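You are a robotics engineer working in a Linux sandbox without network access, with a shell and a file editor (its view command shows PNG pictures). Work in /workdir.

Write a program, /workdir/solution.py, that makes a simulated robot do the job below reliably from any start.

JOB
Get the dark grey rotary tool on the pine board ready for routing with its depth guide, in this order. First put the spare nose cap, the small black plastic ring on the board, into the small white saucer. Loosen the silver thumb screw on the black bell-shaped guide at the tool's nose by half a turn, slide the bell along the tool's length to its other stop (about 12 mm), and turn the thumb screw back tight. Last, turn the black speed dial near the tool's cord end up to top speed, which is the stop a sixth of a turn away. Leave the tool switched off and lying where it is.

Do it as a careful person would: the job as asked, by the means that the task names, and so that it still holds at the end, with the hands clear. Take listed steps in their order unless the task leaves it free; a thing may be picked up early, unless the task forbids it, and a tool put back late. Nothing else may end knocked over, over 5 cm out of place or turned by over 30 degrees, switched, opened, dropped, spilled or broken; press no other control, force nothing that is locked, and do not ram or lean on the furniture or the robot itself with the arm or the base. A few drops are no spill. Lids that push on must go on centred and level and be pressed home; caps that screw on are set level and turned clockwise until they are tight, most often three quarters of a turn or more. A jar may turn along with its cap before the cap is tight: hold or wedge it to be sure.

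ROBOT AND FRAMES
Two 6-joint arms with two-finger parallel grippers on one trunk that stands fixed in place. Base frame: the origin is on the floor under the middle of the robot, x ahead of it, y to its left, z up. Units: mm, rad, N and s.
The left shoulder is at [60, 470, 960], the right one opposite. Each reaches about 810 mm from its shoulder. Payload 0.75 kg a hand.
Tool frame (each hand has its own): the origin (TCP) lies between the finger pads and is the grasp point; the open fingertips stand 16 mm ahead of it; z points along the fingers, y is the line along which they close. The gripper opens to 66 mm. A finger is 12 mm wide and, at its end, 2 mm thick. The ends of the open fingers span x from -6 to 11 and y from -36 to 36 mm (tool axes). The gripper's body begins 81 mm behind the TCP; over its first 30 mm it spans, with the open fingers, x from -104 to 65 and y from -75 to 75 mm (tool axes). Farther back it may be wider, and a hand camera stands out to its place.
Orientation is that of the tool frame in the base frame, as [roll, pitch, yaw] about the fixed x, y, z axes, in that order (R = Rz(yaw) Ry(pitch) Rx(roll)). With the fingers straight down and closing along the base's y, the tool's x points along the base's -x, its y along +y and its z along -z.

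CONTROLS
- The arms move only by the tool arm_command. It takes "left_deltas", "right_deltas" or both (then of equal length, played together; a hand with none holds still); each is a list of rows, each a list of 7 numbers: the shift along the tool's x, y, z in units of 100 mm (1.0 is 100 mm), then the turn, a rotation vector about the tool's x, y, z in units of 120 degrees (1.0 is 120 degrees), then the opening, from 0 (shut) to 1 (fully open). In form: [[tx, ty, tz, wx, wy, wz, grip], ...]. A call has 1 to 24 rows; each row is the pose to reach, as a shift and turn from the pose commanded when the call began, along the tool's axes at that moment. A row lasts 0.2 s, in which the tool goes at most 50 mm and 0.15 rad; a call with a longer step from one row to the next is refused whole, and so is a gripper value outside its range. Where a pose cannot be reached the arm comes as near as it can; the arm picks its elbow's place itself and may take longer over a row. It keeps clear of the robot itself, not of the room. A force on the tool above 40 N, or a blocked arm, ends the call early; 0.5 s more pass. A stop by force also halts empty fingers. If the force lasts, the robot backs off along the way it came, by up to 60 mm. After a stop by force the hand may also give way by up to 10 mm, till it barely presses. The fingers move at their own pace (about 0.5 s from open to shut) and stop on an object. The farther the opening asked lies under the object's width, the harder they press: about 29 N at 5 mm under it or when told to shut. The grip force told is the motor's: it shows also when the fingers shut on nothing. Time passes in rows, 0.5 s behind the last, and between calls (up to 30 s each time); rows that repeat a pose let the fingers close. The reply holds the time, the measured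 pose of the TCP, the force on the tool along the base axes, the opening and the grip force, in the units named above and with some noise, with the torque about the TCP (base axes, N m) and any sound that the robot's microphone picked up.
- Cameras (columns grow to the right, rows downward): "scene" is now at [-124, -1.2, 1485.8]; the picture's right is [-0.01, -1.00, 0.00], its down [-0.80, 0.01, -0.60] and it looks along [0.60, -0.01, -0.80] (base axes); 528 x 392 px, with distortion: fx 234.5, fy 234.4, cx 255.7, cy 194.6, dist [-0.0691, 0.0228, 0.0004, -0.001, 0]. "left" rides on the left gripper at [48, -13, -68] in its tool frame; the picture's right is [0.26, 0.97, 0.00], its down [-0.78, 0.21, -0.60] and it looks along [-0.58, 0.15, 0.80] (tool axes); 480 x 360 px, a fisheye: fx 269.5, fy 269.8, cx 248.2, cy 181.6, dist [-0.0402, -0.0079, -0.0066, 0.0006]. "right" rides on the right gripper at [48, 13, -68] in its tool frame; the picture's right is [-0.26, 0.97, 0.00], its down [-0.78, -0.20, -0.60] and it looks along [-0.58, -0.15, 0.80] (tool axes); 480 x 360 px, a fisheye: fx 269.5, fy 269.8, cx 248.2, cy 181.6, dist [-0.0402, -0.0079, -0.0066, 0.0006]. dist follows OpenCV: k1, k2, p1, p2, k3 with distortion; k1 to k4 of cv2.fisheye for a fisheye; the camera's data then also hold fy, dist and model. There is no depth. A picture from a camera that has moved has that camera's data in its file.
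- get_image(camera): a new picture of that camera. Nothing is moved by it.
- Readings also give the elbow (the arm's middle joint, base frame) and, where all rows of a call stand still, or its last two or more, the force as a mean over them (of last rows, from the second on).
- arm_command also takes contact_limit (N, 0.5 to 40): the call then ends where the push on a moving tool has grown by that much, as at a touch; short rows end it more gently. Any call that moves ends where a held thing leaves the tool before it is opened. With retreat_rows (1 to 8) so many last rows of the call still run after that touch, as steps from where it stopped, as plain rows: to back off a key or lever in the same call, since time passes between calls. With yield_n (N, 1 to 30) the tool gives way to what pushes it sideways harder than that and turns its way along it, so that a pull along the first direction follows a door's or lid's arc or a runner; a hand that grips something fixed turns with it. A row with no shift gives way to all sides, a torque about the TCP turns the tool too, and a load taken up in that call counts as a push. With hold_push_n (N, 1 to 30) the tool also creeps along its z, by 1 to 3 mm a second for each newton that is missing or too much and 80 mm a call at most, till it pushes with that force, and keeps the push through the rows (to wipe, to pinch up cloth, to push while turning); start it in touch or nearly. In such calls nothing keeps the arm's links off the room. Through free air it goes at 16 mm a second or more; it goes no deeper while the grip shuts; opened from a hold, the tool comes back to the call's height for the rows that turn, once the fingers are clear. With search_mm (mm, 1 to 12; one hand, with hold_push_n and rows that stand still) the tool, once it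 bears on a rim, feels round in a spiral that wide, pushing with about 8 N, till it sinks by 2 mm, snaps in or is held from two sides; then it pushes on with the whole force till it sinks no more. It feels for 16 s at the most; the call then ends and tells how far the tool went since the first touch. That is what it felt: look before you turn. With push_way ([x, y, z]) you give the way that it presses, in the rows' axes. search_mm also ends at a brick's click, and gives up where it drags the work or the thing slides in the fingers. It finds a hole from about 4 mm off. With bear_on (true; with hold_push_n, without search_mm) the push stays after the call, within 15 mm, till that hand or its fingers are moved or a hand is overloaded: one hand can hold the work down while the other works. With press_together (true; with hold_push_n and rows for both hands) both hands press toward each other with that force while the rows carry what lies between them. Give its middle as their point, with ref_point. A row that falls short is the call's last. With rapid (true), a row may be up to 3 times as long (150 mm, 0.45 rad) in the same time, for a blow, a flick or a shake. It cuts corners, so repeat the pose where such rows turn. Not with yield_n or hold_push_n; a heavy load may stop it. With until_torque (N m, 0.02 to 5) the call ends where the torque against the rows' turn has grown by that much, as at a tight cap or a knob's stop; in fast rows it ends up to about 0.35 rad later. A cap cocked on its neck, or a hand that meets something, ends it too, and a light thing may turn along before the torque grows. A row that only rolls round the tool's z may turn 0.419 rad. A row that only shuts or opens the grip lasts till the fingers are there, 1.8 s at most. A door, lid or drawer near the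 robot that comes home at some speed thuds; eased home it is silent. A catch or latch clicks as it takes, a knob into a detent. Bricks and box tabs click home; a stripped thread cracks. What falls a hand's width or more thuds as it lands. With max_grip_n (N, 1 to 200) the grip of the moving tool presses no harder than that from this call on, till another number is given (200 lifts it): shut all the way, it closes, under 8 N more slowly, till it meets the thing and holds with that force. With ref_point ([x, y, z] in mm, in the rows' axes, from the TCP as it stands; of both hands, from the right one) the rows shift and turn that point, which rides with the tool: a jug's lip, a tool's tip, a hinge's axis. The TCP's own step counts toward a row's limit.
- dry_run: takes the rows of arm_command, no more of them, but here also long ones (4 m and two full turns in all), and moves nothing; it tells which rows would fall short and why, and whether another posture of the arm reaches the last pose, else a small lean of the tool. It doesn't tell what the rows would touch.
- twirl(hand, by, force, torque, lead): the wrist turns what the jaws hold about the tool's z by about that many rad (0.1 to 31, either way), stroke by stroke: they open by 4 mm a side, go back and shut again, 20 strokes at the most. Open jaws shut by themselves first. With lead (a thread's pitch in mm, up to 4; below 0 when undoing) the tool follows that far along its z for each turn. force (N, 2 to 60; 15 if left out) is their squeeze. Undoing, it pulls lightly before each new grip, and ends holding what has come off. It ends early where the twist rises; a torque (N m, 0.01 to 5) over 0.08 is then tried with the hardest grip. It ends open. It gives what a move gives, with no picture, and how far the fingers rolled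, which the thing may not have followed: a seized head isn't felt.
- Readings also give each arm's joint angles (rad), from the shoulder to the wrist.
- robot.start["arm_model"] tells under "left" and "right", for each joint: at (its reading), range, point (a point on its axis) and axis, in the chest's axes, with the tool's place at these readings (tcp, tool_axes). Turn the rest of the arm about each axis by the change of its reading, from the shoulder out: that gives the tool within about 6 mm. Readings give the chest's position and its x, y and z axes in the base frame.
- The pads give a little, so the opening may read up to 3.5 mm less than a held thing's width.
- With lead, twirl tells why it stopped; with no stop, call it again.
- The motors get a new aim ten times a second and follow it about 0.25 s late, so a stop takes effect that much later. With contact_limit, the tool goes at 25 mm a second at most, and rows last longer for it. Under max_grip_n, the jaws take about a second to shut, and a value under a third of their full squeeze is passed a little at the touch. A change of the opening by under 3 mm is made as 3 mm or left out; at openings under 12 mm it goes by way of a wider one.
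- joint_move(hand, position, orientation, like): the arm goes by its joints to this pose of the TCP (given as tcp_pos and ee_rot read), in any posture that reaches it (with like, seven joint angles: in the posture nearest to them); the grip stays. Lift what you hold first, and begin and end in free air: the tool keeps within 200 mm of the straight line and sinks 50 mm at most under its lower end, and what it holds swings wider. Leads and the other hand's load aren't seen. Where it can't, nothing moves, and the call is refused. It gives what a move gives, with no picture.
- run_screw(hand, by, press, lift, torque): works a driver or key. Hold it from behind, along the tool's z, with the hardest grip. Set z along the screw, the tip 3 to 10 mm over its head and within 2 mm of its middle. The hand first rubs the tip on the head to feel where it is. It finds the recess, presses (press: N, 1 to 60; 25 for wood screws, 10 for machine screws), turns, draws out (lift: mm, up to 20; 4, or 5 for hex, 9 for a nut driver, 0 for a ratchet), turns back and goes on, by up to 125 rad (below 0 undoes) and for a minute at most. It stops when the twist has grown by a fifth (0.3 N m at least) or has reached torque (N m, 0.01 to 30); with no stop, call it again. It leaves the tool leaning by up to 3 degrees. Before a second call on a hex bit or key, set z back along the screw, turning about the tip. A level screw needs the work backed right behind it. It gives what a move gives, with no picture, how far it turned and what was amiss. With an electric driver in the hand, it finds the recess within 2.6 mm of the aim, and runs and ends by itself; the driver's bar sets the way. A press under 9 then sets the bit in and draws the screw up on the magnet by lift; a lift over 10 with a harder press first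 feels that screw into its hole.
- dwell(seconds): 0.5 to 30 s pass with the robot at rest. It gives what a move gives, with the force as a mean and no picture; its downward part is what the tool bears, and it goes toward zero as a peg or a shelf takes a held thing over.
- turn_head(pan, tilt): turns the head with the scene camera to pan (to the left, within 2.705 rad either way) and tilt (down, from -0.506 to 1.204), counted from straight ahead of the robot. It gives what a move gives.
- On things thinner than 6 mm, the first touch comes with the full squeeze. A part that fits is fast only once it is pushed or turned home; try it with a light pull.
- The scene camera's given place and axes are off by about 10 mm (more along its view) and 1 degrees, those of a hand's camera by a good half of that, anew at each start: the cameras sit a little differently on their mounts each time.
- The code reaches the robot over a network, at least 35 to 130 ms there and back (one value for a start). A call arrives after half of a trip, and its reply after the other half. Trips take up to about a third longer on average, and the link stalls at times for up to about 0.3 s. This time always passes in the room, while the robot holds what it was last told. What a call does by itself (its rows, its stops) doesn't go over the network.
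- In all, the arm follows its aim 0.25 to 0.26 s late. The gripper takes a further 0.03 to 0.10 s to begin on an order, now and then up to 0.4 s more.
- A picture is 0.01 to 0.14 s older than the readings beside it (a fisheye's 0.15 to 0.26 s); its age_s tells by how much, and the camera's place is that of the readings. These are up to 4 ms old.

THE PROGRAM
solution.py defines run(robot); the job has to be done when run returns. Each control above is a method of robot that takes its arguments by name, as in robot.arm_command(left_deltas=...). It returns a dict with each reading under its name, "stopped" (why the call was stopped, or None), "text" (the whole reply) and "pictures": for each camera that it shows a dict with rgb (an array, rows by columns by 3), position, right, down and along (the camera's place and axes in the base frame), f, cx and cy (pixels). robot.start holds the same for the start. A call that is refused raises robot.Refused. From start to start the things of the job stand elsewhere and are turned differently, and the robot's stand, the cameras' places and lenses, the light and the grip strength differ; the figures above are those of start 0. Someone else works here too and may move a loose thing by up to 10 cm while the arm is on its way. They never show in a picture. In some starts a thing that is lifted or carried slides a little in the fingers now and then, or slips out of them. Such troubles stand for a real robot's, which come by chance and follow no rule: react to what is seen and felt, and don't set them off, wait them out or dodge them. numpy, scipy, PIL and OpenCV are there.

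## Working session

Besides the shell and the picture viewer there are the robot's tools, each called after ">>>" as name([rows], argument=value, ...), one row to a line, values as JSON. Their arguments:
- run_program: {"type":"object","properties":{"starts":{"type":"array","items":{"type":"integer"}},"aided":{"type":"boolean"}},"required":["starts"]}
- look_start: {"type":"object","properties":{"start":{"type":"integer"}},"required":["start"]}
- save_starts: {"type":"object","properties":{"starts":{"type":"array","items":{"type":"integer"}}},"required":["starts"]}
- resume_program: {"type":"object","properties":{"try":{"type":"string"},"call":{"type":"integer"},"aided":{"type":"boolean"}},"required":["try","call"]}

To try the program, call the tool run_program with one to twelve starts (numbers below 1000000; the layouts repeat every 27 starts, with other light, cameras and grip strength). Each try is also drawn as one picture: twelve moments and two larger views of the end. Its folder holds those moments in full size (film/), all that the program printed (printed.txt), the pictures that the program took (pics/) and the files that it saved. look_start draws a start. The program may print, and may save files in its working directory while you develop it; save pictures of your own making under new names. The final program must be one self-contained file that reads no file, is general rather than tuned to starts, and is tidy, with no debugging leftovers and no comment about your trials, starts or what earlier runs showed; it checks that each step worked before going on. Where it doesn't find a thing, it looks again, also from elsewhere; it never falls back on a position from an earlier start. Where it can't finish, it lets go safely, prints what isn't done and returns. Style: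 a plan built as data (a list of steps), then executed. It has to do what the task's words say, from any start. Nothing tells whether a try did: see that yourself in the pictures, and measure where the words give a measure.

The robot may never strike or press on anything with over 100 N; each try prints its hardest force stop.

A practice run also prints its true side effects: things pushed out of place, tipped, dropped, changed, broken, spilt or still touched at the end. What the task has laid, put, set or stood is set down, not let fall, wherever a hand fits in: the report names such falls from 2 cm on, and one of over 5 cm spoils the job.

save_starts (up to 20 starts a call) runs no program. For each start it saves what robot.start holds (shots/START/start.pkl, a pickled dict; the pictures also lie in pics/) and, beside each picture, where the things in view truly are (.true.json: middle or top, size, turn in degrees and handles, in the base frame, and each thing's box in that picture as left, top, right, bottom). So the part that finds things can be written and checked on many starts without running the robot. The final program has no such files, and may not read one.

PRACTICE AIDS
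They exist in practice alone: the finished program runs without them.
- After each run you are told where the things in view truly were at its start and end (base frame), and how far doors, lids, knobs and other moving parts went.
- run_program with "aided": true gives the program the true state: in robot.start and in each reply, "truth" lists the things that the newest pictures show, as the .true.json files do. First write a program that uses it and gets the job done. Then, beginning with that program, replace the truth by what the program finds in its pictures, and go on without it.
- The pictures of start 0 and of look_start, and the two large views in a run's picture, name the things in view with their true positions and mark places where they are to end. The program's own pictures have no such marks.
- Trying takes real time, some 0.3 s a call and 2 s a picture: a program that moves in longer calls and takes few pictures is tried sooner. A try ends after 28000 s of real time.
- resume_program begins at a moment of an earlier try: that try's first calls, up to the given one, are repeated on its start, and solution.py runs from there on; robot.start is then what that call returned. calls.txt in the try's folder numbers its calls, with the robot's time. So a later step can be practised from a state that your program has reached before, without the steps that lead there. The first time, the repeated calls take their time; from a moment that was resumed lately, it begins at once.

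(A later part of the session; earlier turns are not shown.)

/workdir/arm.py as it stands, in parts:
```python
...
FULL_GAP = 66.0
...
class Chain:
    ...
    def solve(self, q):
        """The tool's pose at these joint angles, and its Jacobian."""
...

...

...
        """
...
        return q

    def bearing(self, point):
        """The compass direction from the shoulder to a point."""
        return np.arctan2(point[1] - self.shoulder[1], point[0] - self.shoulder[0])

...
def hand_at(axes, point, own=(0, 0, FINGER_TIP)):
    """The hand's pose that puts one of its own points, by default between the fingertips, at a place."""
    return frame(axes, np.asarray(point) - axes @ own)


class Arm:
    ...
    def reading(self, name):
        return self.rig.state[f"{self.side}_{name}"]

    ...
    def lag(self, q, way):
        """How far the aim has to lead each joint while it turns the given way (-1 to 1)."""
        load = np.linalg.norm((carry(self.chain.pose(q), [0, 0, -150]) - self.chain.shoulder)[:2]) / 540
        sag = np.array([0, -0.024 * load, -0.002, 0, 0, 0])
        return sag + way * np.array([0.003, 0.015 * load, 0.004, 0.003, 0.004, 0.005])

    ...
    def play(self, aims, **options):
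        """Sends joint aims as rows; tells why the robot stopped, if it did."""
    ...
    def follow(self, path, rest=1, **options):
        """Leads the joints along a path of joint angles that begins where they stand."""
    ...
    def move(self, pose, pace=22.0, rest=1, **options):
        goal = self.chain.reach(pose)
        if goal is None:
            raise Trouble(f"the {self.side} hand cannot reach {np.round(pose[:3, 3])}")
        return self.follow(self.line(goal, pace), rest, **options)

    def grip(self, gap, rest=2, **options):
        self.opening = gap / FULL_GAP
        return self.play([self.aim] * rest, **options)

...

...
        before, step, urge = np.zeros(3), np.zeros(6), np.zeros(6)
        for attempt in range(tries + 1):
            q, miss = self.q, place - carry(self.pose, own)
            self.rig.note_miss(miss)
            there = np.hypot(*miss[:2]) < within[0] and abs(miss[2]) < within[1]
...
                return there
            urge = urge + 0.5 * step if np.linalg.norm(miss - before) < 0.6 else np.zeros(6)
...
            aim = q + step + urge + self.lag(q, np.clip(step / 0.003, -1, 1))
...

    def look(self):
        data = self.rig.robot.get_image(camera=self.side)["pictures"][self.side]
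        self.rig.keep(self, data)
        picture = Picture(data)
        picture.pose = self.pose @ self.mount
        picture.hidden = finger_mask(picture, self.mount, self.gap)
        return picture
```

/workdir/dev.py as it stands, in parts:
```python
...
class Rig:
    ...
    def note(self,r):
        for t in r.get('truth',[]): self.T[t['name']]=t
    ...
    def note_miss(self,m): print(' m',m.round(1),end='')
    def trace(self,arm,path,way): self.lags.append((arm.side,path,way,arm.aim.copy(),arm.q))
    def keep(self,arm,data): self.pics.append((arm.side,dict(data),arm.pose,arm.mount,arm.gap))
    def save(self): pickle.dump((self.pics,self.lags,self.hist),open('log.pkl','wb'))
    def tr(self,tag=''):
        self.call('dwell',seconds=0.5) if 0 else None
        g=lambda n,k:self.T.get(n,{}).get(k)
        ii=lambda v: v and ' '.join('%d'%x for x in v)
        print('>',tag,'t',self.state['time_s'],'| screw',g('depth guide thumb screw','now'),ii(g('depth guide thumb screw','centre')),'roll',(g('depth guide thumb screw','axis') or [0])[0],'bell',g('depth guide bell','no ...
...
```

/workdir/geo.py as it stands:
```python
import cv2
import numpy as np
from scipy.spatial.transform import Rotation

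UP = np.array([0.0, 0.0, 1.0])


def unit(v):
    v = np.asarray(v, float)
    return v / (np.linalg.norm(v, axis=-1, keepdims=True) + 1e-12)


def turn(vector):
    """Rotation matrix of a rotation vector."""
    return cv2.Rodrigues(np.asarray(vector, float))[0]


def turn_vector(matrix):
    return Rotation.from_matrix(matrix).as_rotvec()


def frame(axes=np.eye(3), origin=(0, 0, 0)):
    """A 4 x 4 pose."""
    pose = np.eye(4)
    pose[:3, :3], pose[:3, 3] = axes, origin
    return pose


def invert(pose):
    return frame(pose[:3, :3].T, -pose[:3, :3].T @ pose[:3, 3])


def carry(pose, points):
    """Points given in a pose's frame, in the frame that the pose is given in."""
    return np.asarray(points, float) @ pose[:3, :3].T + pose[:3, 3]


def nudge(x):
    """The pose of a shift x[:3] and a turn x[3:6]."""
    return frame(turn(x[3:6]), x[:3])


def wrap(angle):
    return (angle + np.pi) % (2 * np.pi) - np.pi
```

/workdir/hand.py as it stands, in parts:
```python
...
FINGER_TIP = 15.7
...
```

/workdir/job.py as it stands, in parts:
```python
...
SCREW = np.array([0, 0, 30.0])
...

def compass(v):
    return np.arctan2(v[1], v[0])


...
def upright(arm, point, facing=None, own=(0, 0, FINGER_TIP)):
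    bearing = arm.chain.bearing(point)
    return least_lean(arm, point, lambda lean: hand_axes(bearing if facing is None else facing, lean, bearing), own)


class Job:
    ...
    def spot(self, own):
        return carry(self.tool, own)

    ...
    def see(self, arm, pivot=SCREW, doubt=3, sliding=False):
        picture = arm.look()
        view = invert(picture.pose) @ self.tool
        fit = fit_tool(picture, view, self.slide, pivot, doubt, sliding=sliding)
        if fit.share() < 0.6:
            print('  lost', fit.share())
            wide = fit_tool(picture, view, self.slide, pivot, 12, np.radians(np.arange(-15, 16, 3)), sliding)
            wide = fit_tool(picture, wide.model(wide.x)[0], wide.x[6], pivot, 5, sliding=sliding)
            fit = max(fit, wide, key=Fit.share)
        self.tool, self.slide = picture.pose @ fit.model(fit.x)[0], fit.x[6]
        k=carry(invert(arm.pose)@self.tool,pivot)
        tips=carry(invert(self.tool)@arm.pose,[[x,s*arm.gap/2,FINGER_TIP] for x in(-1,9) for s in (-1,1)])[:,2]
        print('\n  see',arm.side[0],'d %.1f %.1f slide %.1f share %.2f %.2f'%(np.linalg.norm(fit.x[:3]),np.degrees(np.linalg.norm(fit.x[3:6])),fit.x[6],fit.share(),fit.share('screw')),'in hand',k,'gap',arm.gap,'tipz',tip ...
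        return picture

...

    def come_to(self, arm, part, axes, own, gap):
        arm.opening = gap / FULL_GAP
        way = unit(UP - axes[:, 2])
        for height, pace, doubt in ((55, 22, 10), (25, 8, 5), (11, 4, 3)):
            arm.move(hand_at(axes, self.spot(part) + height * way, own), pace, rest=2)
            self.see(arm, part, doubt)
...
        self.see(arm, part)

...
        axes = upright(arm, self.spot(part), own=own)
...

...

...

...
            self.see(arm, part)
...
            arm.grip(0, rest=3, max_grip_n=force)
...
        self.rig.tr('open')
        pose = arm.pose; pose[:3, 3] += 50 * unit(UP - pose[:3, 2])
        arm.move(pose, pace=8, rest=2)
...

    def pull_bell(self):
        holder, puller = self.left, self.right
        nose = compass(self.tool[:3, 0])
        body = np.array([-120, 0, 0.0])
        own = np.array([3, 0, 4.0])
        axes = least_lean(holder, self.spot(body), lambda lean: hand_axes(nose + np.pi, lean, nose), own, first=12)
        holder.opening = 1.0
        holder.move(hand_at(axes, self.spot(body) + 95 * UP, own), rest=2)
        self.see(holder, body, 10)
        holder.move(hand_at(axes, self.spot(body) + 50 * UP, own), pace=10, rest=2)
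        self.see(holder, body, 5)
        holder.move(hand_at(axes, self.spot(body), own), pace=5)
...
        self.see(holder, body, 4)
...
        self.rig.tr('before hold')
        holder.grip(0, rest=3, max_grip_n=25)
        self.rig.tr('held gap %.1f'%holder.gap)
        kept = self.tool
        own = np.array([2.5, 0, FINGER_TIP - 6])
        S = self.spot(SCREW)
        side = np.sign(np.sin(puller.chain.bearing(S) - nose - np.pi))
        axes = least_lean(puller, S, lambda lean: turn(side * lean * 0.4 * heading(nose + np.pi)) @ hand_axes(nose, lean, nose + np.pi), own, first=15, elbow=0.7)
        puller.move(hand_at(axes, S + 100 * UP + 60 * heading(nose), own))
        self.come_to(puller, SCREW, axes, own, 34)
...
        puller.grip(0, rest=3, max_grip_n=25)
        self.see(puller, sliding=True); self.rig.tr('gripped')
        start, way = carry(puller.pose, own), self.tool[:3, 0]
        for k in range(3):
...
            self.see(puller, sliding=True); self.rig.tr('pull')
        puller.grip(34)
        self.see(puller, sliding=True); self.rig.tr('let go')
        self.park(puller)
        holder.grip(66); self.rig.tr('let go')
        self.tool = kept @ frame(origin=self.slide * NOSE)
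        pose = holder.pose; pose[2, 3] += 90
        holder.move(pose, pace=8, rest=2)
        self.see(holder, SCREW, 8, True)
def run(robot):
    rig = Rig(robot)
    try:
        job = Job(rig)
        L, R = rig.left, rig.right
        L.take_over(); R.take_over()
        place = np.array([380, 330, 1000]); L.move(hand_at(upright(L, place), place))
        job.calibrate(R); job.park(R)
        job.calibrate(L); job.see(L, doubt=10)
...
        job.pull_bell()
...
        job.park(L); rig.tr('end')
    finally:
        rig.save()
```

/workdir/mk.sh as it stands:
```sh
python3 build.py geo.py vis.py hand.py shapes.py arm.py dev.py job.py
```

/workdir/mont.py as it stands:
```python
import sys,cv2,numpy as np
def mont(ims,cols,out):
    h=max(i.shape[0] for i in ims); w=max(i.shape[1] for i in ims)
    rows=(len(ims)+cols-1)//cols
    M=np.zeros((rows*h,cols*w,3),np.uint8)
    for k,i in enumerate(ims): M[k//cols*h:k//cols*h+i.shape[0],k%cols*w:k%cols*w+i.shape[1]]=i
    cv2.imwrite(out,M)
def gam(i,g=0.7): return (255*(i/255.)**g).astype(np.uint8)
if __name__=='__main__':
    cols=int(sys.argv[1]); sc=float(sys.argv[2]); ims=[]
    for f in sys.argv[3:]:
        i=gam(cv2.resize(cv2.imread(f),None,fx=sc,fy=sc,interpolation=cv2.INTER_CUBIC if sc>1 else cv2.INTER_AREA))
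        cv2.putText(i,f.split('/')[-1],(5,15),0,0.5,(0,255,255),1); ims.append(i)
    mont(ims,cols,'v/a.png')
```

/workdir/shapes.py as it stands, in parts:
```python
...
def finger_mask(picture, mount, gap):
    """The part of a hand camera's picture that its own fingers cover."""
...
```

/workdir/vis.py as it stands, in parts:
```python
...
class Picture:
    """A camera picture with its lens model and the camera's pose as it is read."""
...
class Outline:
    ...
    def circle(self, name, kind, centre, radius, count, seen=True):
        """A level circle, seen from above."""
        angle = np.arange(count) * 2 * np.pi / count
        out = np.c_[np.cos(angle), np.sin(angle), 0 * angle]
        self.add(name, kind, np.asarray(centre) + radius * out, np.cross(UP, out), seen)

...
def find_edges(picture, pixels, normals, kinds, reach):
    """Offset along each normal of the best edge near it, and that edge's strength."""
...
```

```bash
cd /workdir && grep -v '^$' runs/015_start2/printed.txt | head -70 | cut -c1-190
```

```text
   lean left 0.0
   lean right 11.0
   lean right 13.0
   lean right 19.0
mount [-1.1 -6.2  0.   0.  -0.   0. ] 0.9024390243902439
   lean right 0.0
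   lean left 19.0
   lean left 22.0
   lean left 28.0
mount [4.2 2.3 9.8 0.  0.  0. ] 0.859504132231405
  see l d 2.9 3.8 slide 0.0 share 0.86 0.82 in hand [24.4  0.2 93.5] gap 65.9 tipz [112.1 110.3 107.8 106.1]
   lean left 28.0
  see l d 1.4 0.4 slide 0.0 share 0.80 0.80 in hand [11.6 -8.1 65.3] gap 34.0 tipz [77.8 84.5 74.  80.7]
  see l d 1.0 0.2 slide 0.0 share 0.74 0.70 in hand [ 5.1 -2.1 35.8] gap 34.0 tipz [47.6 54.2 43.8 50.4]
  see l d 0.5 0.2 slide 0.0 share 0.69 0.70 in hand [ 4.7 -2.1 23.2] gap 34.0 tipz [36.1 42.6 32.2 38.7]
 m [ 0.9 -3.1  0.7] m [ 0.5 -1.3 -0.1]
  see l d 0.7 0.5 slide 0.0 share 0.72 0.80 in hand [ 1.3 -0.4 13. ] gap 34.0 tipz [25.4 31.7 21.5 27.8]
 m [-0.2 -1.3  0.1] m [ 0.1 -1.1  0.1] m [-0.2  0.3 -0.4]
  see l d 0.2 0.2 slide 0.0 share 0.62 0.24 in hand [ 3.   0.1 12.7] gap 13.8 tipz [27.6 30.1 23.7 26.2]
> gripped t 39.8 | screw 0.0 510 -23 838 roll 0.0 bell 0.0 dial 120.0 tool 510 86 806 -180.0
   gripf 28.0 [0.37, 0.32, -0.02]
   STOPPED stopped in row 12 (left hand): the torque grew by the amount asked; the commanded pose is now the measured one
> turned 40.2 M [0.41, 0.28, 0.02] gap 13.2 t 45.4 | screw 35.4 511 -23 838 roll 0.03 bell 0.0 dial 120.0 tool 511 86 806 180.0
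  see l d 0.9 1.6 slide 0.0 share 0.74 0.72 in hand [ 3.4 -0.4 11.8] gap 13.2 tipz [29.2 27.7 24.7 23.2]
> open t 46.8 | screw 35.4 509 -23 838 roll 0.0 bell 0.0 dial 120.0 tool 510 85 806 180.0
  see l d 0.9 1.5 slide -0.9 share 0.83 0.82 in hand [ 8.5  1.  54.3] gap 33.2 tipz [70.7 67.1 66.5 62.9]
   lean left 12.0
  see l d 7.9 1.6 slide -0.9 share 0.80 0.00 in hand [-16.2   3.1 102.8] gap 65.9 tipz [87.  89.4 89.  91.4]
  see l d 1.9 0.8 slide -0.9 share 0.80 0.00 in hand [-7.6  1.9 53.6] gap 65.9 tipz [37.9 38.8 39.9 40.8]
 m [-1.  -0.7 -1.5] m [-0.7 -0.6 -0.5]
  see l d 1.6 1.6 slide -0.9 share 0.62 0.00 in hand [3.8 1.7 3.4] gap 65.9 tipz [-14.3 -11.8 -12.4  -9.9]
 m [-1.7 -0.6  0.8] m [ 1.  -1.4  1. ] m [-0.1 -0.6 -0.4]> before hold t 66.2 | screw 35.4 509 -23 838 roll 0.0 bell 0.0 dial 120.0 tool 510 85 806 180.0
> held gap 50.2 t 67.8 | screw 35.4 510 -23 838 roll 0.01 bell 0.0 dial 120.0 tool 511 85 805 180.0
   lean right 15.0
[[ 0.   1.   0.1]
 [ 1.  -0.1  0.3]
 [ 0.3  0.1 -1. ]]
  see r d 11.6 7.4 slide -0.9 share 0.90 0.98 in hand [ 5.  11.9 56. ] gap 34.0 tipz [65.6 67.5 68.2 70.1]
  see r d 1.1 0.2 slide -0.9 share 0.82 0.88 in hand [ 2.5  1.2 26.3] gap 34.0 tipz [38.1 40.3 40.7 42.9]
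  see r d 0.6 0.4 slide -0.9 share 0.78 0.79 in hand [ 3.4  2.2 13.2] gap 34.0 tipz [25.2 27.3 27.9 30.1]
 m [0.3 0.4 4. ] m [1.3 0.5 0.4]
  see r d 0.7 0.4 slide -0.9 share 0.76 0.79 in hand [2.5 1.6 9.9] gap 34.0 tipz [22.2 24.5 24.9 27.2]
 m [ 1.6  0.  -0. ] m [ 0.  -0.5  1.3]
  see r d 0.7 0.1 slide 0.2 share 0.75 0.86 in hand [3.6 0.5 6.6] gap 14.6 tipz [19.4 20.5 22.1 23.2]
> gripped t 85.8 | screw 36.6 510 -23 838 roll 0.0 bell 0.0 dial 120.0 tool 511 86 805 180.0
 m [ 0.2 -3.5  0.1] m [ 2.2 -2.1 -0.2]
  see r d 2.5 0.6 slide 0.1 share 0.73 0.95 in hand [3.5 0.4 6.6] gap 14.3 tipz [19.6 20.5 22.2 23.1]
> pull t 87.2 | screw 38.7 508 -24 838 roll 0.0 bell 0.0 dial 120.0 tool 510 84 805 179.0
 m [ 2.5 -5.6 -0.1] m [ 3.9 -4.4 -0.1]
  see r d 1.9 0.3 slide 0.1 share 0.77 0.95 in hand [3.4 0.4 6.5] gap 14.0 tipz [19.5 20.4 22.  22.8]
> pull t 88.7 | screw 40.3 507 -26 838 roll -0.01 bell 0.0 dial 120.0 tool 509 83 805 179.0
 m [ 4.2 -7.9  0. ] m [ 5.4 -6.4  0.3]
  see r d 2.0 0.3 slide 0.0 share 0.73 0.89 in hand [3.3 0.4 6.4] gap 13.8 tipz [19.6 20.3 21.9 22.7]
> pull t 90.6 | screw 42.1 505 -27 838 roll -0.01 bell 0.0 dial 120.0 tool 508 82 805 179.0
 m [ 5.7 -9.9  0.3] m [ 8.  -7.7 -0.1]
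  see r d 3.3 0.2 slide 0.1 share 0.77 0.94 in hand [3.  0.4 6.6] gap 13.5 tipz [20.  20.6 22.1 22.8]
> pull t 92.1 | screw 44.9 503 -29 838 roll -0.02 bell 0.0 dial 120.0 tool 506 79 805 179.0
 m [  8.3 -11.2   0. ] m [  8.7 -10.3  -0.2]
  see r d 1.2 0.6 slide 0.2 share 0.75 0.83 in hand [2.7 0.4 6.9] gap 13.5 tipz [20.3 21.  22.4 23. ]
> pull t 93.5 | screw 46.3 502 -30 838 roll -0.03 bell 0.0 dial 120.0 tool 506 78 806 179.0
  see r d 2.3 0.5 slide -0.2 share 0.78 0.86 in hand [13.8 -5.7  7.8] gap 33.8 tipz [19.  20.6 20.8 22.5]
> let go t 95.0 | screw 46.4 505 -28 838 roll -0.03 bell 0.0 dial 120.0 tool 508 81 805 179.0
   lean right 0.0
> let go t 105.3 | screw 46.4 505 -27 838 roll -0.05 bell 0.0 dial 120.0 tool 508 82 805 179.0
  see l d 5.0 0.8 slide -1.1 share 0.87 0.00 in hand [112.   -1.6  80.9] gap 65.9 tipz [69.8 72.9 71.8 74.9]
   lean left 26.0
  see l d 6.9 3.0 slide -1.1 share 0.83 0.80 in hand [ 3.2  4.5 62.3] gap 34.0 tipz [79.5 71.  76.4 68. ]
  see l d 1.2 1.2 slide -1.1 share 0.75 0.68 in hand [ 4.   0.1 35.9] gap 34.0 tipz [54.4 45.9 51.6 43.1]
  see l d 0.8 0.2 slide -1.1 share 0.73 0.61 in hand [ 1.2 -0.5 22.8] gap 34.0 tipz [41.3 32.9 38.5 30.1]
 m [ 0.2 -1.1  0. ] m [-0.3 -0.5  0.7]
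```

```bash
cd /workdir && python3 - <<'E'
s=open('arm.py').read()
s=s.replace('''    def bearing(self, point):''','''    def finely(self, q, own, place, across):
        """Joint angles that put a point of the hand at a place and close the fingers along across.

        The shoulder, which sticks and jumps, stays as it is; the hand pitches a little instead.
        """
        q, free = np.array(q, float), [0, 2, 3, 4, 5]
        for _ in range(6):
            pose, jacobian = self.solve(q)
            lever, closing = pose[:3, :3] @ own, pose[:3, 1]
            slopes = np.r_[jacobian[:3] + np.cross(jacobian[3:].T, lever).T,
                           100 * np.cross(jacobian[3:].T, closing).T][:, free]
            miss = np.r_[place - pose[:3, 3] - lever, 100 * (across - closing)]
            q[free] += np.linalg.solve(slopes.T @ slopes + 4 * np.eye(5), slopes.T @ miss)
        return q

    def bearing(self, point):''')
a=s.index('    def roll('); b=s.index('    def look(')
s=s[:a]+'''    def glide(self, own, places, acrosses, **options):
        """Leads a point of the hand finely through places, with the fingers closing along acrosses."""
        path = [self.q]
        for place, across in zip(places, acrosses):
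            path.append(self.chain.finely(path[-1], own, place, across))
        return self.follow(path, **options)

    def trim(self, own, place, across, within=(0.9, 1.2), tries=8):
        """Corrects the hand in small steps till a point of it is at a place; tells whether it is."""
        before, step, urge = np.zeros(3), np.zeros(6), np.zeros(6)
        for attempt in range(tries + 1):
            q, miss = self.q, place - carry(self.pose, own)
            self.rig.note_miss(miss)
            there = np.hypot(*miss[:2]) < within[0] and abs(miss[2]) < within[1]
            at_ease = abs(self.aim - q - self.lag(q, 0))[1] < 0.007 and across @ self.pose[:3, 1] > 0.9995
            if there and at_ease or attempt == tries:
                return there
            urge = urge + 0.5 * step if np.linalg.norm(miss - before) < 0.6 else np.zeros(6)
            step, before = self.chain.finely(q, own, carry(self.chain.pose(q), own) + miss, across) - q, miss
            aim = q + step + urge + self.lag(q, np.clip(step / 0.003, -1, 1))
            count = 2 + int(abs(aim - self.aim).max() / 0.05)
            self.play([*np.linspace(self.aim, aim, count + 1)[1:], aim])

'''+s[b:]
open('arm.py','w').write(s)
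s=open('job.py').read()
s=s.replace("PINCH = np.array([2.5, 0, FINGER_TIP - 3.0])","PINCH = np.array([3.5, 0, FINGER_TIP - 2.2])")
a=s.index('    def come_to('); b=s.index('    def pull_bell')
s=s[:a]+'''    def come_to(self, arm, part, axes, own, gap):
        arm.opening = gap / FULL_GAP
        way = unit(UP - axes[:, 2])
        for height, pace, doubt in ((55, 22, 10), (25, 8, 5), (11, 4, 3)):
            arm.move(hand_at(axes, self.spot(part) + height * way, own), pace, rest=2)
            self.see(arm, part, doubt)
        arm.move(hand_at(axes, self.spot(part) + 2 * UP, own), pace=2)
        self.see(arm, part)

    def twist(self, arm, part, width, stroke, strokes, own, torque, force=200, nudge=0.0):
        axes = upright(arm, self.spot(part), own=own)
        self.come_to(arm, part, axes, own, width + 15)
        middle, here = axes[:, 1], 0.0

        def swing(first, last, push=0.0, **options):
            count = int(abs(last - first) / 0.06) + 2
            shares = np.arange(1, count + 1) / count
            axis, place = self.tool[:3, 2], self.spot(part)
            level = unit(middle - axis * (middle @ axis))
            return arm.glide(own, [place + push * min(3 * share, 1) * self.tool[:3, 0] for share in shares],
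                             [turn(axis * (first + share * (last - first))) @ level for share in shares], **options)

        def across(angle):
            axis = self.tool[:3, 2]
            return turn(axis * angle) @ unit(middle - axis * (middle @ axis))

        for k in range(strokes):
            swing(here, -stroke / 2)
            self.see(arm, part)
            arm.trim(own, self.spot(part), across(-stroke / 2))
            arm.grip(0, rest=3, max_grip_n=force)
            self.see(arm, part); self.rig.tr('gripped %.0f'%arm.reading('grasp_force'))
            before = compass(arm.pose[:3, 1])
            stopped = swing(-stroke / 2, stroke / 2, nudge, until_torque=torque)
            rolled = wrap(compass(arm.pose[:3, 1]) - before)
            here = rolled - stroke / 2
            self.rig.tr('turned %.1f M %s gap %.1f'%(np.degrees(rolled), arm.reading('moment')[2],arm.gap)); self.see(arm, part)
            arm.grip(width + 15)
        self.rig.tr('open')
        pose = arm.pose; pose[:3, 3] += 50 * unit(UP - pose[:3, 2])
        arm.move(pose, pace=8, rest=2)
        self.see(arm, SCREW, 5, True)

'''+s[b:]
s=s.replace("holder.trim(own, self.spot(body), (1.2, 2.5))","holder.trim(own, self.spot(body), axes[:, 1], (1.2, 2.5))")
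s=s.replace("puller.trim(own, self.spot(SCREW), (1.2, 1.8))","puller.trim(own, self.spot(SCREW), axes[:, 1], (1.2, 1.8))").replace("        print(axes)\n","")
s=s.replace('''        for k in range(1, 6):
            puller.trim(own, start + 3.5 * k * way, tries=1)
''','''        for k in range(3):
            puller.glide(own, [start + (6 * k + d) * way for d in range(1, 7)], [axes[:, 1]] * 6)
''')
s=s.replace("job.twist(L, SCREW, 14.8, 3.25, 3, PINCH, 0.03)","job.twist(L, SCREW, 14.8, 0.9, 4, PINCH, 0.07)").replace("job.twist(L, SCREW, 14.8, -3.25, 3, PINCH - [2, 0, 0], 0.03)","job.twist(L, SCREW, 14.8, -0.9, 4, PINCH, 0.07, nudge=1.5)").replace("job.twist(L, job.dial, 21, 1.2, 1, PINCH, 0.03)","job.twist(L, job.dial, 21, 0.7, 2, PINCH - [0, 0, 0.5], 0.15)")
open('job.py','w').write(s)
E
sh mk.sh
cat > last.sh <<'E'
# usage: last.sh [grep pattern]  - printed.txt of the newest run
d=$(ls -d runs/* | sort | tail -${2:-1})
for r in $d; do echo "== $r"; grep -v '^$' $r/printed.txt | grep -E "${1:-.}" | cut -c1-${3:-170}; done
E
```

```text
(no output)
```

>>> run_program(starts=[2], aided=true)

```text
start 2: the program ran to its end; ended at 318 s after 207 calls; force stops 0; side effects: none; picture: runs/016_start2/film.png
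truly, at the start (base frame, mm): nose cap middle [565.0, -126.0, 786.0], turned 90.0 degrees; oil saucer middle [405.0, 92.0, 794.0], turned 151.0 degrees; depth guide bell middle [510.0, -40.0, 812.0], slid to -0.0 (shut 0.0, open 12.0); rotary tool speed dial middle [510.0, 123.0, 835.0], turned to 120.0 degrees (shut 0.0, open 180.0); rotary tool power switch middle [510.0, 89.0, 834.0], slid to 0.0 (shut 0.0, open 13.0); collet wrench middle [460.0, -137.0, 780.0], turned 99.0 degrees; rotary tool middle [510.0, 86.0, 805.0], turned -180.0 degrees; spiral cutting bit middle [509.0, -108.0, 780.0], turned 163.0 degrees; depth guide middle [510.0, -21.0, 808.0], turned -180.0 degrees; disc grinding stone middle [528.0, -134.0, 785.0], turned -74.0 degrees; pine board middle [487.0, 33.0, 769.0], turned 104.0 degrees
truly, at the end (base frame, mm): nose cap middle [565.0, -127.0, 786.0], turned 90.0 degrees; oil saucer middle [405.0, 92.0, 794.0], turned 151.0 degrees; depth guide bell middle [569.0, -47.0, 812.0], slid to 10.8 (shut 0.0, open 12.0); rotary tool speed dial middle [509.0, 115.0, 836.0], turned to 180.0 degrees (shut 0.0, open 180.0); collet wrench middle [460.0, -137.0, 780.0], turned 99.0 degrees; disc grinding stone middle [528.0, -134.0, 785.0], turned -74.0 degrees; spiral cutting bit middle [509.0, -109.0, 780.0], turned 162.0 degrees; rotary tool middle [522.0, 81.0, 806.0], turned -160.0 degrees; pine board middle [487.0, 32.0, 769.0], turned 104.0 degrees; depth guide middle [558.0, -19.0, 808.0], turned -160.0 degrees; sanding block middle [740.0, 390.0, 775.0], turned 170.0 degrees; polishing compound block middle [740.0, 250.0, 771.0], turned 96.0 degrees; bit holder middle [750.0, -430.0, 771.0], turned 90.0 degrees
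truly, parts that move: depth guide bell slides from 0 (shut) to 12 (open) mm: -0 at the start, -0 to 12 on the way, 10.8 at the end; rotary tool speed dial turns from 0 (shut) to 180 (open) degrees: 120 at the start, 119.6 to 180 on the way, 180 at the end; rotary tool power switch slides from 0 (shut) to 13 (open) mm: 0 at the start, 0 to 0 on the way, 0 at the end; depth guide thumb screw turns from 0 (shut) to 180 (open) degrees: 0 at the start, 0 to 180 on the way, 0 at the end; shaft lock button slides from 0 (shut) to 3 (open) mm: -0 at the start, -0 to -0 on the way, -0 at the end
0.8 dial 120.0 tool 513 78 807 -178.0

  see l d 2.9 1.0 slide 9.1 share 0.61 0.53 in hand [ 2.2  0.2 12.9] gap 13.2 tipz [29.6 29.6 23.7 23.7]
> open t 258.2 | screw 0.0 518 -41 838 roll 0.0 bell 10.8 dial 120.0 tool 513 78 806 -178.0

  see l d 6.2 1.5 slide 11.5 share 0.84 0.77 in hand [10.7 -0.3 59.5] gap 30.2 tipz [72.8 72.3 67.  66.5]
   lean left 4.0

  see l d 7.4 1.9 slide 11.5 share 0.84 0.00 in hand [ 7.6 -5.  71.8] gap 36.2 tipz [86.8 86.3 86.7 86.2]

  see l d 1.6 1.9 slide 11.5 share 0.64 0.00 in hand [ 4.5 -0.9 37.9] gap 36.2 tipz [53.  52.7 52.7 52.4]

  see l d 2.8 1.1 slide 11.5 share 0.61 0.00 in hand [ 2.1 -0.5 25.7] gap 36.2 tipz [41.  40.2 40.7 39.9]

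  see l d 0.5 0.9 slide 11.5 share 0.66 0.00 in hand [ 4.8 -0.4 18.3] gap 36.2 tipz [33.8 32.7 33.5 32.4]

  see l d 4.7 1.1 slide 11.5 share 0.60 0.00 in hand [ 6.4 -3.  11.9] gap 36.2 tipz [26.9 27.4 26.3 26.8]
 m [-4.2  0.9  0.8] m [0.8 0.7 1.3] m [ 0.4 -0.8  1.7] m [ 0.5 -0.9  1.8] m [ 0.6 -0.9  1.9] m [ 1.7 -0.7  1.9] m [ 1.5 -0.6  1.6] m [-0.6 -1.4 -0.2] m [-0.7  0.1  0.1]  lost 0.5671641791044776

  see l d 0.1 0.2 slide 11.5 share 0.79 0.00 in hand [ 4.8  0.  12.3] gap 20.8 tipz [27.2 27.  27.2 27. ]
> gripped 28 t 285.6 | screw 0.0 518 -42 838 roll -0.01 bell 10.8 dial 119.6 tool 513 77 806 -177.0
> turned 40.0 M -0.13 gap 20.8 t 290.9 | screw 0.0 523 -40 838 roll 0.01 bell 10.8 dial 156.0 tool 512 79 805 -175.0
  lost 0.37373737373737376

  see l d 0.0 0.1 slide 11.5 share 0.74 0.00 in hand [ 4.  -0.7 13.7] gap 20.8 tipz [28.7 28.4 28.5 28.3]

  see l d 0.8 0.4 slide 11.5 share 0.67 0.00 in hand [ 2.2  2.7 10. ] gap 35.6 tipz [25.1 24.8 24.9 24.6]
 m [2.8 0.4 3.1] m [ 1.8 -1.7  2. ] m [ 0.4 -1.2  1.1] m [ 0.5 -0.5  0.3]
  see l d 2.7 1.1 slide 11.5 share 0.66 0.00 in hand [ 2.1  0.3 15.2] gap 20.8 tipz [30.2 29.9 30.1 29.8]
> gripped 28 t 301.6 | screw 0.0 522 -40 838 roll 0.0 bell 10.8 dial 156.0 tool 512 79 805 -175.0
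> turned 39.7 M -0.15 gap 20.8 t 307.6 | screw 0.0 563 -31 838 roll -0.01 bell 10.8 dial 180.0 tool 522 81 805 -160.0
  lost 0.2840909090909091

  see l d 0.8 1.2 slide 11.5 share 0.63 0.00 in hand [ 2.   0.5 14.7] gap 20.8 tipz [29.4 29.9 28.9 29.3]
> open t 309.6 | screw 0.0 563 -31 838 roll -0.01 bell 10.8 dial 180.0 tool 521 81 805 -160.0

  see l d 1.3 1.6 slide 11.5 share 0.66 0.00 in hand [ -96.3 -127.1   55.3] gap 35.6 tipz [67.9 68.2 67.6 67.9]
   lean left 0.0
> end t 317.5 | screw 0.0 563 -31 838 roll -0.01 bell 10.8 dial 180.0 tool 522 81 806 -160.0
```

```bash
cd /workdir && sh last.sh '>|STOP|lost|gap 1[0-9]' | head -52
```

```text
== runs/016_start2
  see l d 2.0 1.0 slide 0.0 share 0.65 0.48 in hand [ 1.4 -1.2 11.6] gap 14.9 tipz [27.4 27.6 22.6 22.8]
> gripped 28 t 47.9 | screw 0.1 509 -23 838 roll 0.02 bell 0.0 dial 120.0 tool 510 86 805 179.0
> turned 52.2 M 0.05 gap 13.2 t 52.7 | screw 51.9 510 -23 839 roll -0.03 bell 0.0 dial 120.0 tool 510 86 806 -180.0
  see l d 3.6 1.8 slide 0.0 share 0.74 0.79 in hand [ 0.1  0.2 14.5] gap 13.2 tipz [29.6 29.5 24.4 24.3]
  see l d 1.4 0.2 slide 0.0 share 0.67 0.33 in hand [ 3.  -0.2 11.9] gap 13.5 tipz [28.7 28.8 23.7 23.8]
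> gripped 28 t 62.4 | screw 52.4 510 -23 838 roll 0.01 bell 0.0 dial 120.0 tool 510 86 806 -180.0
> turned 51.7 M 0.11 gap 13.5 t 68.0 | screw 99.6 510 -22 838 roll -0.03 bell 0.0 dial 120.0 tool 509 87 806 -179.0
  see l d 1.9 1.5 slide 0.0 share 0.76 0.80 in hand [ 2.   0.2 14.4] gap 13.5 tipz [30.5 30.4 25.2 25.1]
  see l d 0.5 0.3 slide 0.0 share 0.67 0.42 in hand [ 4.1  0.1 12.7] gap 13.5 tipz [30.2 29.9 25.1 24.8]
> gripped 28 t 75.2 | screw 99.4 511 -22 838 roll -0.01 bell 0.1 dial 120.0 tool 510 87 806 -179.0
> turned 51.2 M 0.12 gap 13.2 t 82.5 | screw 157.8 510 -21 838 roll -0.03 bell -0.0 dial 120.0 tool 509 88 806 -179.0
  see l d 2.3 1.7 slide 0.0 share 0.75 0.79 in hand [ 2.6  0.1 14.3] gap 13.2 tipz [30.8 30.6 25.4 25.3]
  see l d 0.9 0.3 slide 0.0 share 0.64 0.32 in hand [ 3.1 -0.4 11.9] gap 13.5 tipz [28.8 28.8 23.6 23.7]
> gripped 28 t 93.2 | screw 159.5 512 -21 838 roll 0.02 bell 0.0 dial 120.0 tool 510 88 806 -179.0
> turned 51.8 M -0.01 gap 13.5 t 98.8 | screw 180.0 513 -18 838 roll -0.02 bell 0.1 dial 120.0 tool 507 90 806 -176.0
  see l d 2.6 2.6 slide -0.0 share 0.74 0.75 in hand [ 2.6  0.3 13.9] gap 13.5 tipz [30.5 30.5 25.  25. ]
> open t 100.2 | screw 180.0 514 -18 838 roll 0.0 bell 0.1 dial 120.0 tool 507 90 806 -176.0
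 m [-1.1 -1.   1.6] m [ 0.8 -0.9  2.2]> before hold t 118.0 | screw 180.0 514 -18 838 roll 0.0 bell 0.1 dial 120.0 tool 507 90 806 -176.0
> held gap 50.0 t 119.7 | screw 180.0 513 -18 838 roll 0.0 bell 0.2 dial 120.0 tool 506 91 805 -176.0
  see r d 0.7 0.1 slide 0.3 share 0.75 0.81 in hand [3.6 0.3 9.3] gap 13.8 tipz [22.2 23.  24.9 25.6]
> gripped t 140.0 | screw 180.0 512 -18 838 roll -0.02 bell 0.1 dial 120.0 tool 506 91 805 -176.0
  lost 0.5977011494252874
  see r d 0.1 0.1 slide 2.9 share 0.77 0.95 in hand [3.7 0.3 9.3] gap 13.8 tipz [22.4 23.  24.7 25.3]
> pull t 142.2 | screw 180.0 509 -22 838 roll -0.04 bell 2.8 dial 120.0 tool 505 90 805 -177.0
  lost 0.5783132530120482
  see r d 0.1 0.0 slide 5.6 share 0.73 0.89 in hand [4.2 0.2 8.6] gap 13.8 tipz [21.7 22.3 23.7 24.3]
> pull t 145.1 | screw 180.0 510 -26 838 roll -0.04 bell 7.4 dial 120.0 tool 505 90 805 -177.0
  see r d 5.3 0.2 slide 10.0 share 0.75 0.95 in hand [4.4 0.1 8.4] gap 13.8 tipz [21.6 22.2 23.3 23.9]
> pull t 147.9 | screw 180.0 510 -32 838 roll -0.03 bell 12.0 dial 120.0 tool 504 88 805 -177.0
> let go t 149.4 | screw 180.0 510 -32 838 roll -0.03 bell 12.0 dial 120.0 tool 504 88 805 -177.0
> let go t 159.5 | screw 180.0 512 -32 838 roll 0.0 bell 12.0 dial 120.0 tool 505 88 806 -177.0
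  see l d 1.0 0.3 slide 9.1 share 0.66 0.53 in hand [ 2.5  0.6 13.1] gap 13.5 tipz [29.7 29.7 24.3 24.3]
> gripped 28 t 183.4 | screw 180.0 514 -31 838 roll 0.0 bell 10.8 dial 120.0 tool 506 88 806 -176.0
> turned -51.8 M -0.06 gap 13.2 t 189.8 | screw 137.8 513 -32 841 roll -0.01 bell 11.2 dial 120.0 tool 507 87 807 -177.0
  lost 0.524390243902439
  see l d 0.1 0.0 slide 9.1 share 0.54 0.37 in hand [ 3.   0.3 13. ] gap 13.2 tipz [29.7 29.7 24.5 24.6]
  see l d 2.1 0.7 slide 9.1 share 0.74 0.89 in hand [ 1.7  0.4 13.9] gap 13.5 tipz [30.1 30.  24.4 24.3]
> gripped 28 t 207.4 | screw 138.3 516 -32 838 roll 0.0 bell 10.3 dial 120.0 tool 508 86 806 -176.0
> turned -51.8 M -0.09 gap 13.5 t 212.2 | screw 85.7 517 -35 844 roll 0.0 bell 12.0 dial 120.0 tool 509 84 808 -176.0
  lost 0.5301204819277109
  see l d 0.3 0.2 slide 9.1 share 0.57 0.58 in hand [ 2.1 -0.4 13.6] gap 13.5 tipz [29.9 29.8 24.7 24.6]
  lost 0.5833333333333334
  see l d 0.6 0.2 slide 9.1 share 0.72 0.89 in hand [ 3.5  0.6 12.9] gap 13.2 tipz [30.5 30.5 24.5 24.4]
> gripped 28 t 229.6 | screw 85.8 517 -35 838 roll 0.0 bell 10.8 dial 120.0 tool 509 85 806 -176.0
> turned -51.7 M -0.13 gap 13.2 t 236.0 | screw 33.4 517 -36 843 roll -0.01 bell 10.8 dial 120.0 tool 510 82 807 -177.0
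  lost 0.5432098765432098
  see l d 0.0 0.1 slide 9.1 share 0.57 0.37 in hand [ 2.8  0.3 14.3] gap 13.2 tipz [31.  31.  25.3 25.4]
  see l d 1.8 1.1 slide 9.1 share 0.69 0.74 in hand [ 1.2  0.7 13.9] gap 13.5 tipz [29.9 29.8 23.9 23.8]
> gripped 28 t 251.1 | screw 36.5 518 -37 838 roll -0.02 bell 10.8 dial 120.0 tool 511 83 806 -176.0
> turned -50.8 M -0.05 gap 13.2 t 256.7 | screw -0.0 518 -40 843 roll 0.0 bell 10.8 dial 120.0 tool 513 78 807 -178.0
  see l d 2.9 1.0 slide 9.1 share 0.61 0.53 in hand [ 2.2  0.2 12.9] gap 13.2 tipz [29.6 29.6 23.7 23.7]
```

```bash
cd /workdir && python3 - <<'E'
s=open('dev.py').read()
s=s.replace("def keep(self,arm,data): self.pics.append((arm.side,dict(data),arm.pose,arm.mount,arm.gap))",
"def keep(self,arm,reply):\n        self.note(reply); self.pics.append([arm.side,dict(reply['pictures'][arm.side]),arm.pose,arm.mount,arm.gap,dict(self.T),None])")
open('dev.py','w').write(s)
s=open('arm.py').read()
s=s.replace('''        data = self.rig.robot.get_image(camera=self.side)["pictures"][self.side]
        self.rig.keep(self, data)
        picture = Picture(data)''','''        reply = self.rig.robot.get_image(camera=self.side)
        self.rig.keep(self, reply)
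        picture = Picture(reply["pictures"][self.side])''')
open('arm.py','w').write(s)
s=open('job.py').read()
s=s.replace("        k=carry(invert(arm.pose)@self.tool,pivot)","        self.rig.pics[-1][6]=(self.tool,self.slide,np.array(pivot))\n        k=carry(invert(arm.pose)@self.tool,pivot)")
open('job.py','w').write(s)
E
cat > ov.py <<'E'
from shapes import *
from mont import *
import pickle,sys
np.set_printoptions(precision=1,suppress=True,linewidth=200)
def pic_of(p):
    P=Picture(p[1]); P.pose=p[2]@p[3]; P.hidden=finger_mask(P,p[3],p[4]); return P
def overlay(P,fit,s=2,text='',box=None):
    im=gam(cv2.resize(np.uint8(P.rgb[...,::-1]),None,fx=s,fy=s,interpolation=cv2.INTER_CUBIC),0.6).copy()
    fit.look(); px=fit.pixels[fit.used]
    off,st=find_edges(P,px,fit.normals[fit.used],fit.outline.kinds[fit.used],1.5)
    for u,o,k in zip(px,off,st):
        c=(0,255,0) if abs(o)<1.3 and k>0.2 else (0,0,255)
        cv2.circle(im,tuple(np.int32(((u+.5)*s-.5)*16)),18,c,-1,cv2.LINE_AA,4)
    if box is not None: im=im[int(box[1]*s):int(box[3]*s),int(box[0]*s):int(box[2]*s)].copy()
    cv2.putText(im,text,(5,15),0,0.5,(0,255,255),1)
    return im
E
python3 - <<'E'
from ov import *
pics=pickle.load(open('runs/016_start2/log.pkl','rb'))[0]
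for k,p in enumerate(pics): print(k,p[0][0],p[2][:3,3].round(),p[4],end=' | ')
E
```

```text
0 r [466. -69. 982.] 65.9 | 1 r [478. -54. 955.] 65.9 | 2 r [498. -35. 932.] 65.9 | 3 l [464.  26. 981.] 65.9 | 4 l [479.  10. 954.] 65.9 | 5 l [497.  -9. 931.] 65.9 | 6 l [497.  -9. 931.] 65.9 | 7 l [501. -12. 905.] 30.0 | 8 l [504. -18. 874.] 30.0 | 9 l [504. -19. 860.] 30.0 | 10 l [506. -21. 851.] 30.0 | 11 l [507. -21. 849.] 30.0 | 12 l [506. -20. 848.] 14.9 | 13 l [501. -24. 850.] 13.2 | 14 l [508. -23. 852.] 30.2 | 15 l [507. -21. 849.] 13.5 | 16 l [503. -24. 851.] 13.5 | 17 l [508. -20. 850.] 29.4 | 18 l [508. -20. 849.] 13.5 | 19 l [503. -23. 851.] 13.2 | 20 l [508. -20. 852.] 30.0 | 21 l [508. -19. 849.] 13.5 | 22 l [506. -20. 851.] 13.5 | 23 l [490. -14. 890.] 29.4 | 24 l [511. 104. 905.] 65.6 | 25 l [508. 105. 857.] 65.6 | 26 l [506. 105. 805.] 65.6 | 27 r [500. -32. 898.] 34.0 | 28 r [510. -24. 871.] 34.0 | 29 r [511. -21. 859.] 34.0 | 30 r [511. -22. 848.] 34.0 | 31 r [510. -21. 847.] 13.8 | 32 r [508. -24. 847.] 13.8 | 33 r [508. -29. 847.] 13.8 | 34 r [508. -34. 848.] 13.8 | 35 r [513. -40. 847.] 34.0 | 36 l [502. 105. 886.] 65.9 | 37 l [494. -17. 896.] 30.0 | 38 l [503. -25. 876.] 30.0 | 39 l [506. -27. 860.] 30.0 | 40 l [508. -31. 851.] 30.0 | 41 l [504. -33. 846.] 30.0 | 42 l [506. -33. 851.] 13.5 | 43 l [510. -30. 852.] 13.2 | 44 l [506. -32. 849.] 30.2 | 45 l [507. -34. 851.] 13.5 | 46 l [513. -31. 855.] 13.5 | 47 l [509. -35. 851.] 29.7 | 48 l [509. -37. 851.] 13.2 | 49 l [513. -33. 854.] 13.2 | 50 l [510. -36. 850.] 30.2 | 51 l [508. -38. 850.] 13.5 | 52 l [513. -36. 853.] 13.2 | 53 l [508. -18. 890.] 30.2 | 54 l [518. 116. 904.] 36.2 | 55 l [515. 113. 871.] 36.2 | 56 l [514. 113. 856.] 36.2 | 57 l [517. 111. 849.] 36.2 | 58 l [515. 109. 845.] 36.2 | 59 l [512.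 110. 846.] 20.8 | 60 l [512. 114. 846.] 20.8 | 61 l [507. 110. 842.] 35.6 | 62 l [510. 111. 845.] 20.8 | 63 l [511. 113. 845.] 20.8 | 64 l [506. 116. 885.] 35.6 | 
```

```bash
cd /workdir && python3 - <<'E'
from ov import *
pics,lags,hist=pickle.load(open('runs/016_start2/log.pkl','rb'))
np.set_printoptions(precision=0,suppress=True,linewidth=200)
for side,path,way,aim,q in lags:
    if side=='left' and abs(path[-1]-path[0])[5]>0.5 and abs(path[-1]-path[0])[1]<1e-6:
        print(len(path),'d',(path[-1]-path[0])*1000,'err',(q-path[-1])*1000,'lag',(aim-q)*1000,'way',way, 'elbow %.2f %.2f %.2f'%(path[0][2],path[:,2].min(),path[-1][2]))
E
```

```text
10 d [ -61.    0.   17.  269.  -14. -653.] err [-0. -0.  7. -4. -9. -2.] lag [ -3. -26.  -5.   7.   5.  -3.] way [-1.  0.  1.  1. -1. -1.] elbow 0.84 0.84 0.86
18 d [ 156.    0.    7. -661.    5. 1393.] err [ 3. -0.  2. -2. -3.  5.] lag [  0. -26.   0.  -1.  -1.   0.] way [ 1.  0.  1. -1. -1.  1.] elbow 0.87 0.85 0.88
18 d [ -167.     0.   -13.   715.   -13. -1418.] err [ 0. -4.  6. -3. -7. -3.] lag [ -3. -23.  -4.   6.   3.  -2.] way [-1.  0.  1.  1. -1. -1.] elbow 0.88 0.85 0.87
18 d [ 160.    0.   12. -705.    5. 1422.] err [ 1. -0. -1.  5. -1. -4.] lag [  2. -26.   3.  -8.  -3.   9.] way [ 1.  0.  1. -1. -1.  1.] elbow 0.88 0.86 0.89
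18 d [ -169.     0.   -20.   746.     1. -1446.] err [-1. -3. 11. -6. -9.  2.] lag [ -2. -23.  -9.   9.   5.  -7.] way [-1.  0.  1.  1. -1. -1.] elbow 0.90 0.86 0.88
18 d [ 168.    0.   14. -753.    3. 1449.] err [ 2. -5.  5.  8. -3. -4.] lag [  1. -21.  -3. -11.  -1.   9.] way [ 1.  0.  1. -1. -1.  1.] elbow 0.89 0.87 0.91
17 d [ -168.     0.   -18.   748.     3. -1453.] err [-0. -4.  3. -7. -3.  4.] lag [ -3. -22.  -1.  10.  -1.  -9.] way [-1.  0.  1.  1. -1. -1.] elbow 0.92 0.88 0.90
18 d [ 166.    0.   12. -748.    3. 1469.] err [-2. -2.  4. -2. -7. -6.] lag [  5. -24.  -2.  -1.   3.  11.] way [ 1.  0.  1. -1. -1.  1.] elbow 0.91 0.89 0.93
10 d [  98.    0.   40. -423.  -19.  736.] err [ 1.  2.  8.  5. -6.  1.] lag [  2. -29.  -6.  -8.   2.   4.] way [ 1.  0.  1. -1. -1.  1.] elbow 0.79 0.79 0.83
18 d [ -170.     0.   -17.   737.    -2. -1413.] err [-1. -6. 10. -2. -3. -4.] lag [ -2. -20.  -8.   5.  -1.  -1.] way [-1.  0.  1.  1. -1. -1.] elbow 0.82 0.78 0.80
18 d [ 163.    0.   10. -713.   -6. 1405.] err [ 1.  3.  6. -1. -5.  9.] lag [  2. -30.  -4.  -2.   1.  -4.] way [ 1.  0.  1. -1. -1.  1.] elbow 0.81 0.79 0.82
18 d [ -180.     0.   -13.   810.    -9. -1476.] err [-2. -8.  3. -8.  2.  1.] lag [ -1. -19.  -1.  11.  -6.  -6.] way [-1.  0.  1.  1. -1. -1.] elbow 0.84 0.80 0.82
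18 d [ 171.    0.    0. -772.    0. 1463.] err [ 0.  3.  7. -1. -7.  5.] lag [  3. -30.  -5.  -2.   3.   0.] way [ 1.  0.  1. -1. -1.  1.] elbow 0.83 0.80 0.83
18 d [ -189.     0.   -19.   891.     4. -1546.] err [-1. -7.  6. -8. -0.  3.] lag [ -2. -20.  -4.  11.  -4.  -8.] way [-1.  0.  1.  1. -1. -1.] elbow 0.86 0.81 0.84
18 d [ 182.    0.   11. -861.  -11. 1535.] err [-1.  4.  4.  4. -3.  1.] lag [  4. -30.  -2.  -7.  -1.   4.] way [ 1.  0.  1. -1. -1.  1.] elbow 0.85 0.82 0.86
18 d [ -191.     0.   -19.   914.    -9. -1571.] err [ 1. -7.  7. -9. -0. 13.] lag [ -4. -20.  -5.  12.  -4. -18.] way [-1.  0.  1.  1. -1. -1.] elbow 0.88 0.83 0.86
14 d [ -3.   0.  -3.  -4.   9. 697.] err [-1. -1.  7.  1.  0. -1.] lag [ -2. -24. -13.   2.   4.   6.] way [-1.  0. -1.  1.  1.  1.] elbow 0.90 0.89 0.89
14 d [   6.    0.    2.   -2.   -0. -700.] err [ 4. -2. 13.  3. -6. -0.] lag [ -1. -23. -11.   0.   2.  -5.] way [ 1.  0.  1.  1. -1. -1.] elbow 0.90 0.90 0.90
14 d [  4.   0.   7. -21. -17. 712.] err [ 1. -9. 11. -5. -1. -6.] lag [  2. -17.  -9.   2.   5.  11.] way [ 1.  0.  1. -1.  1.  1.] elbow 0.91 0.91 0.92
```

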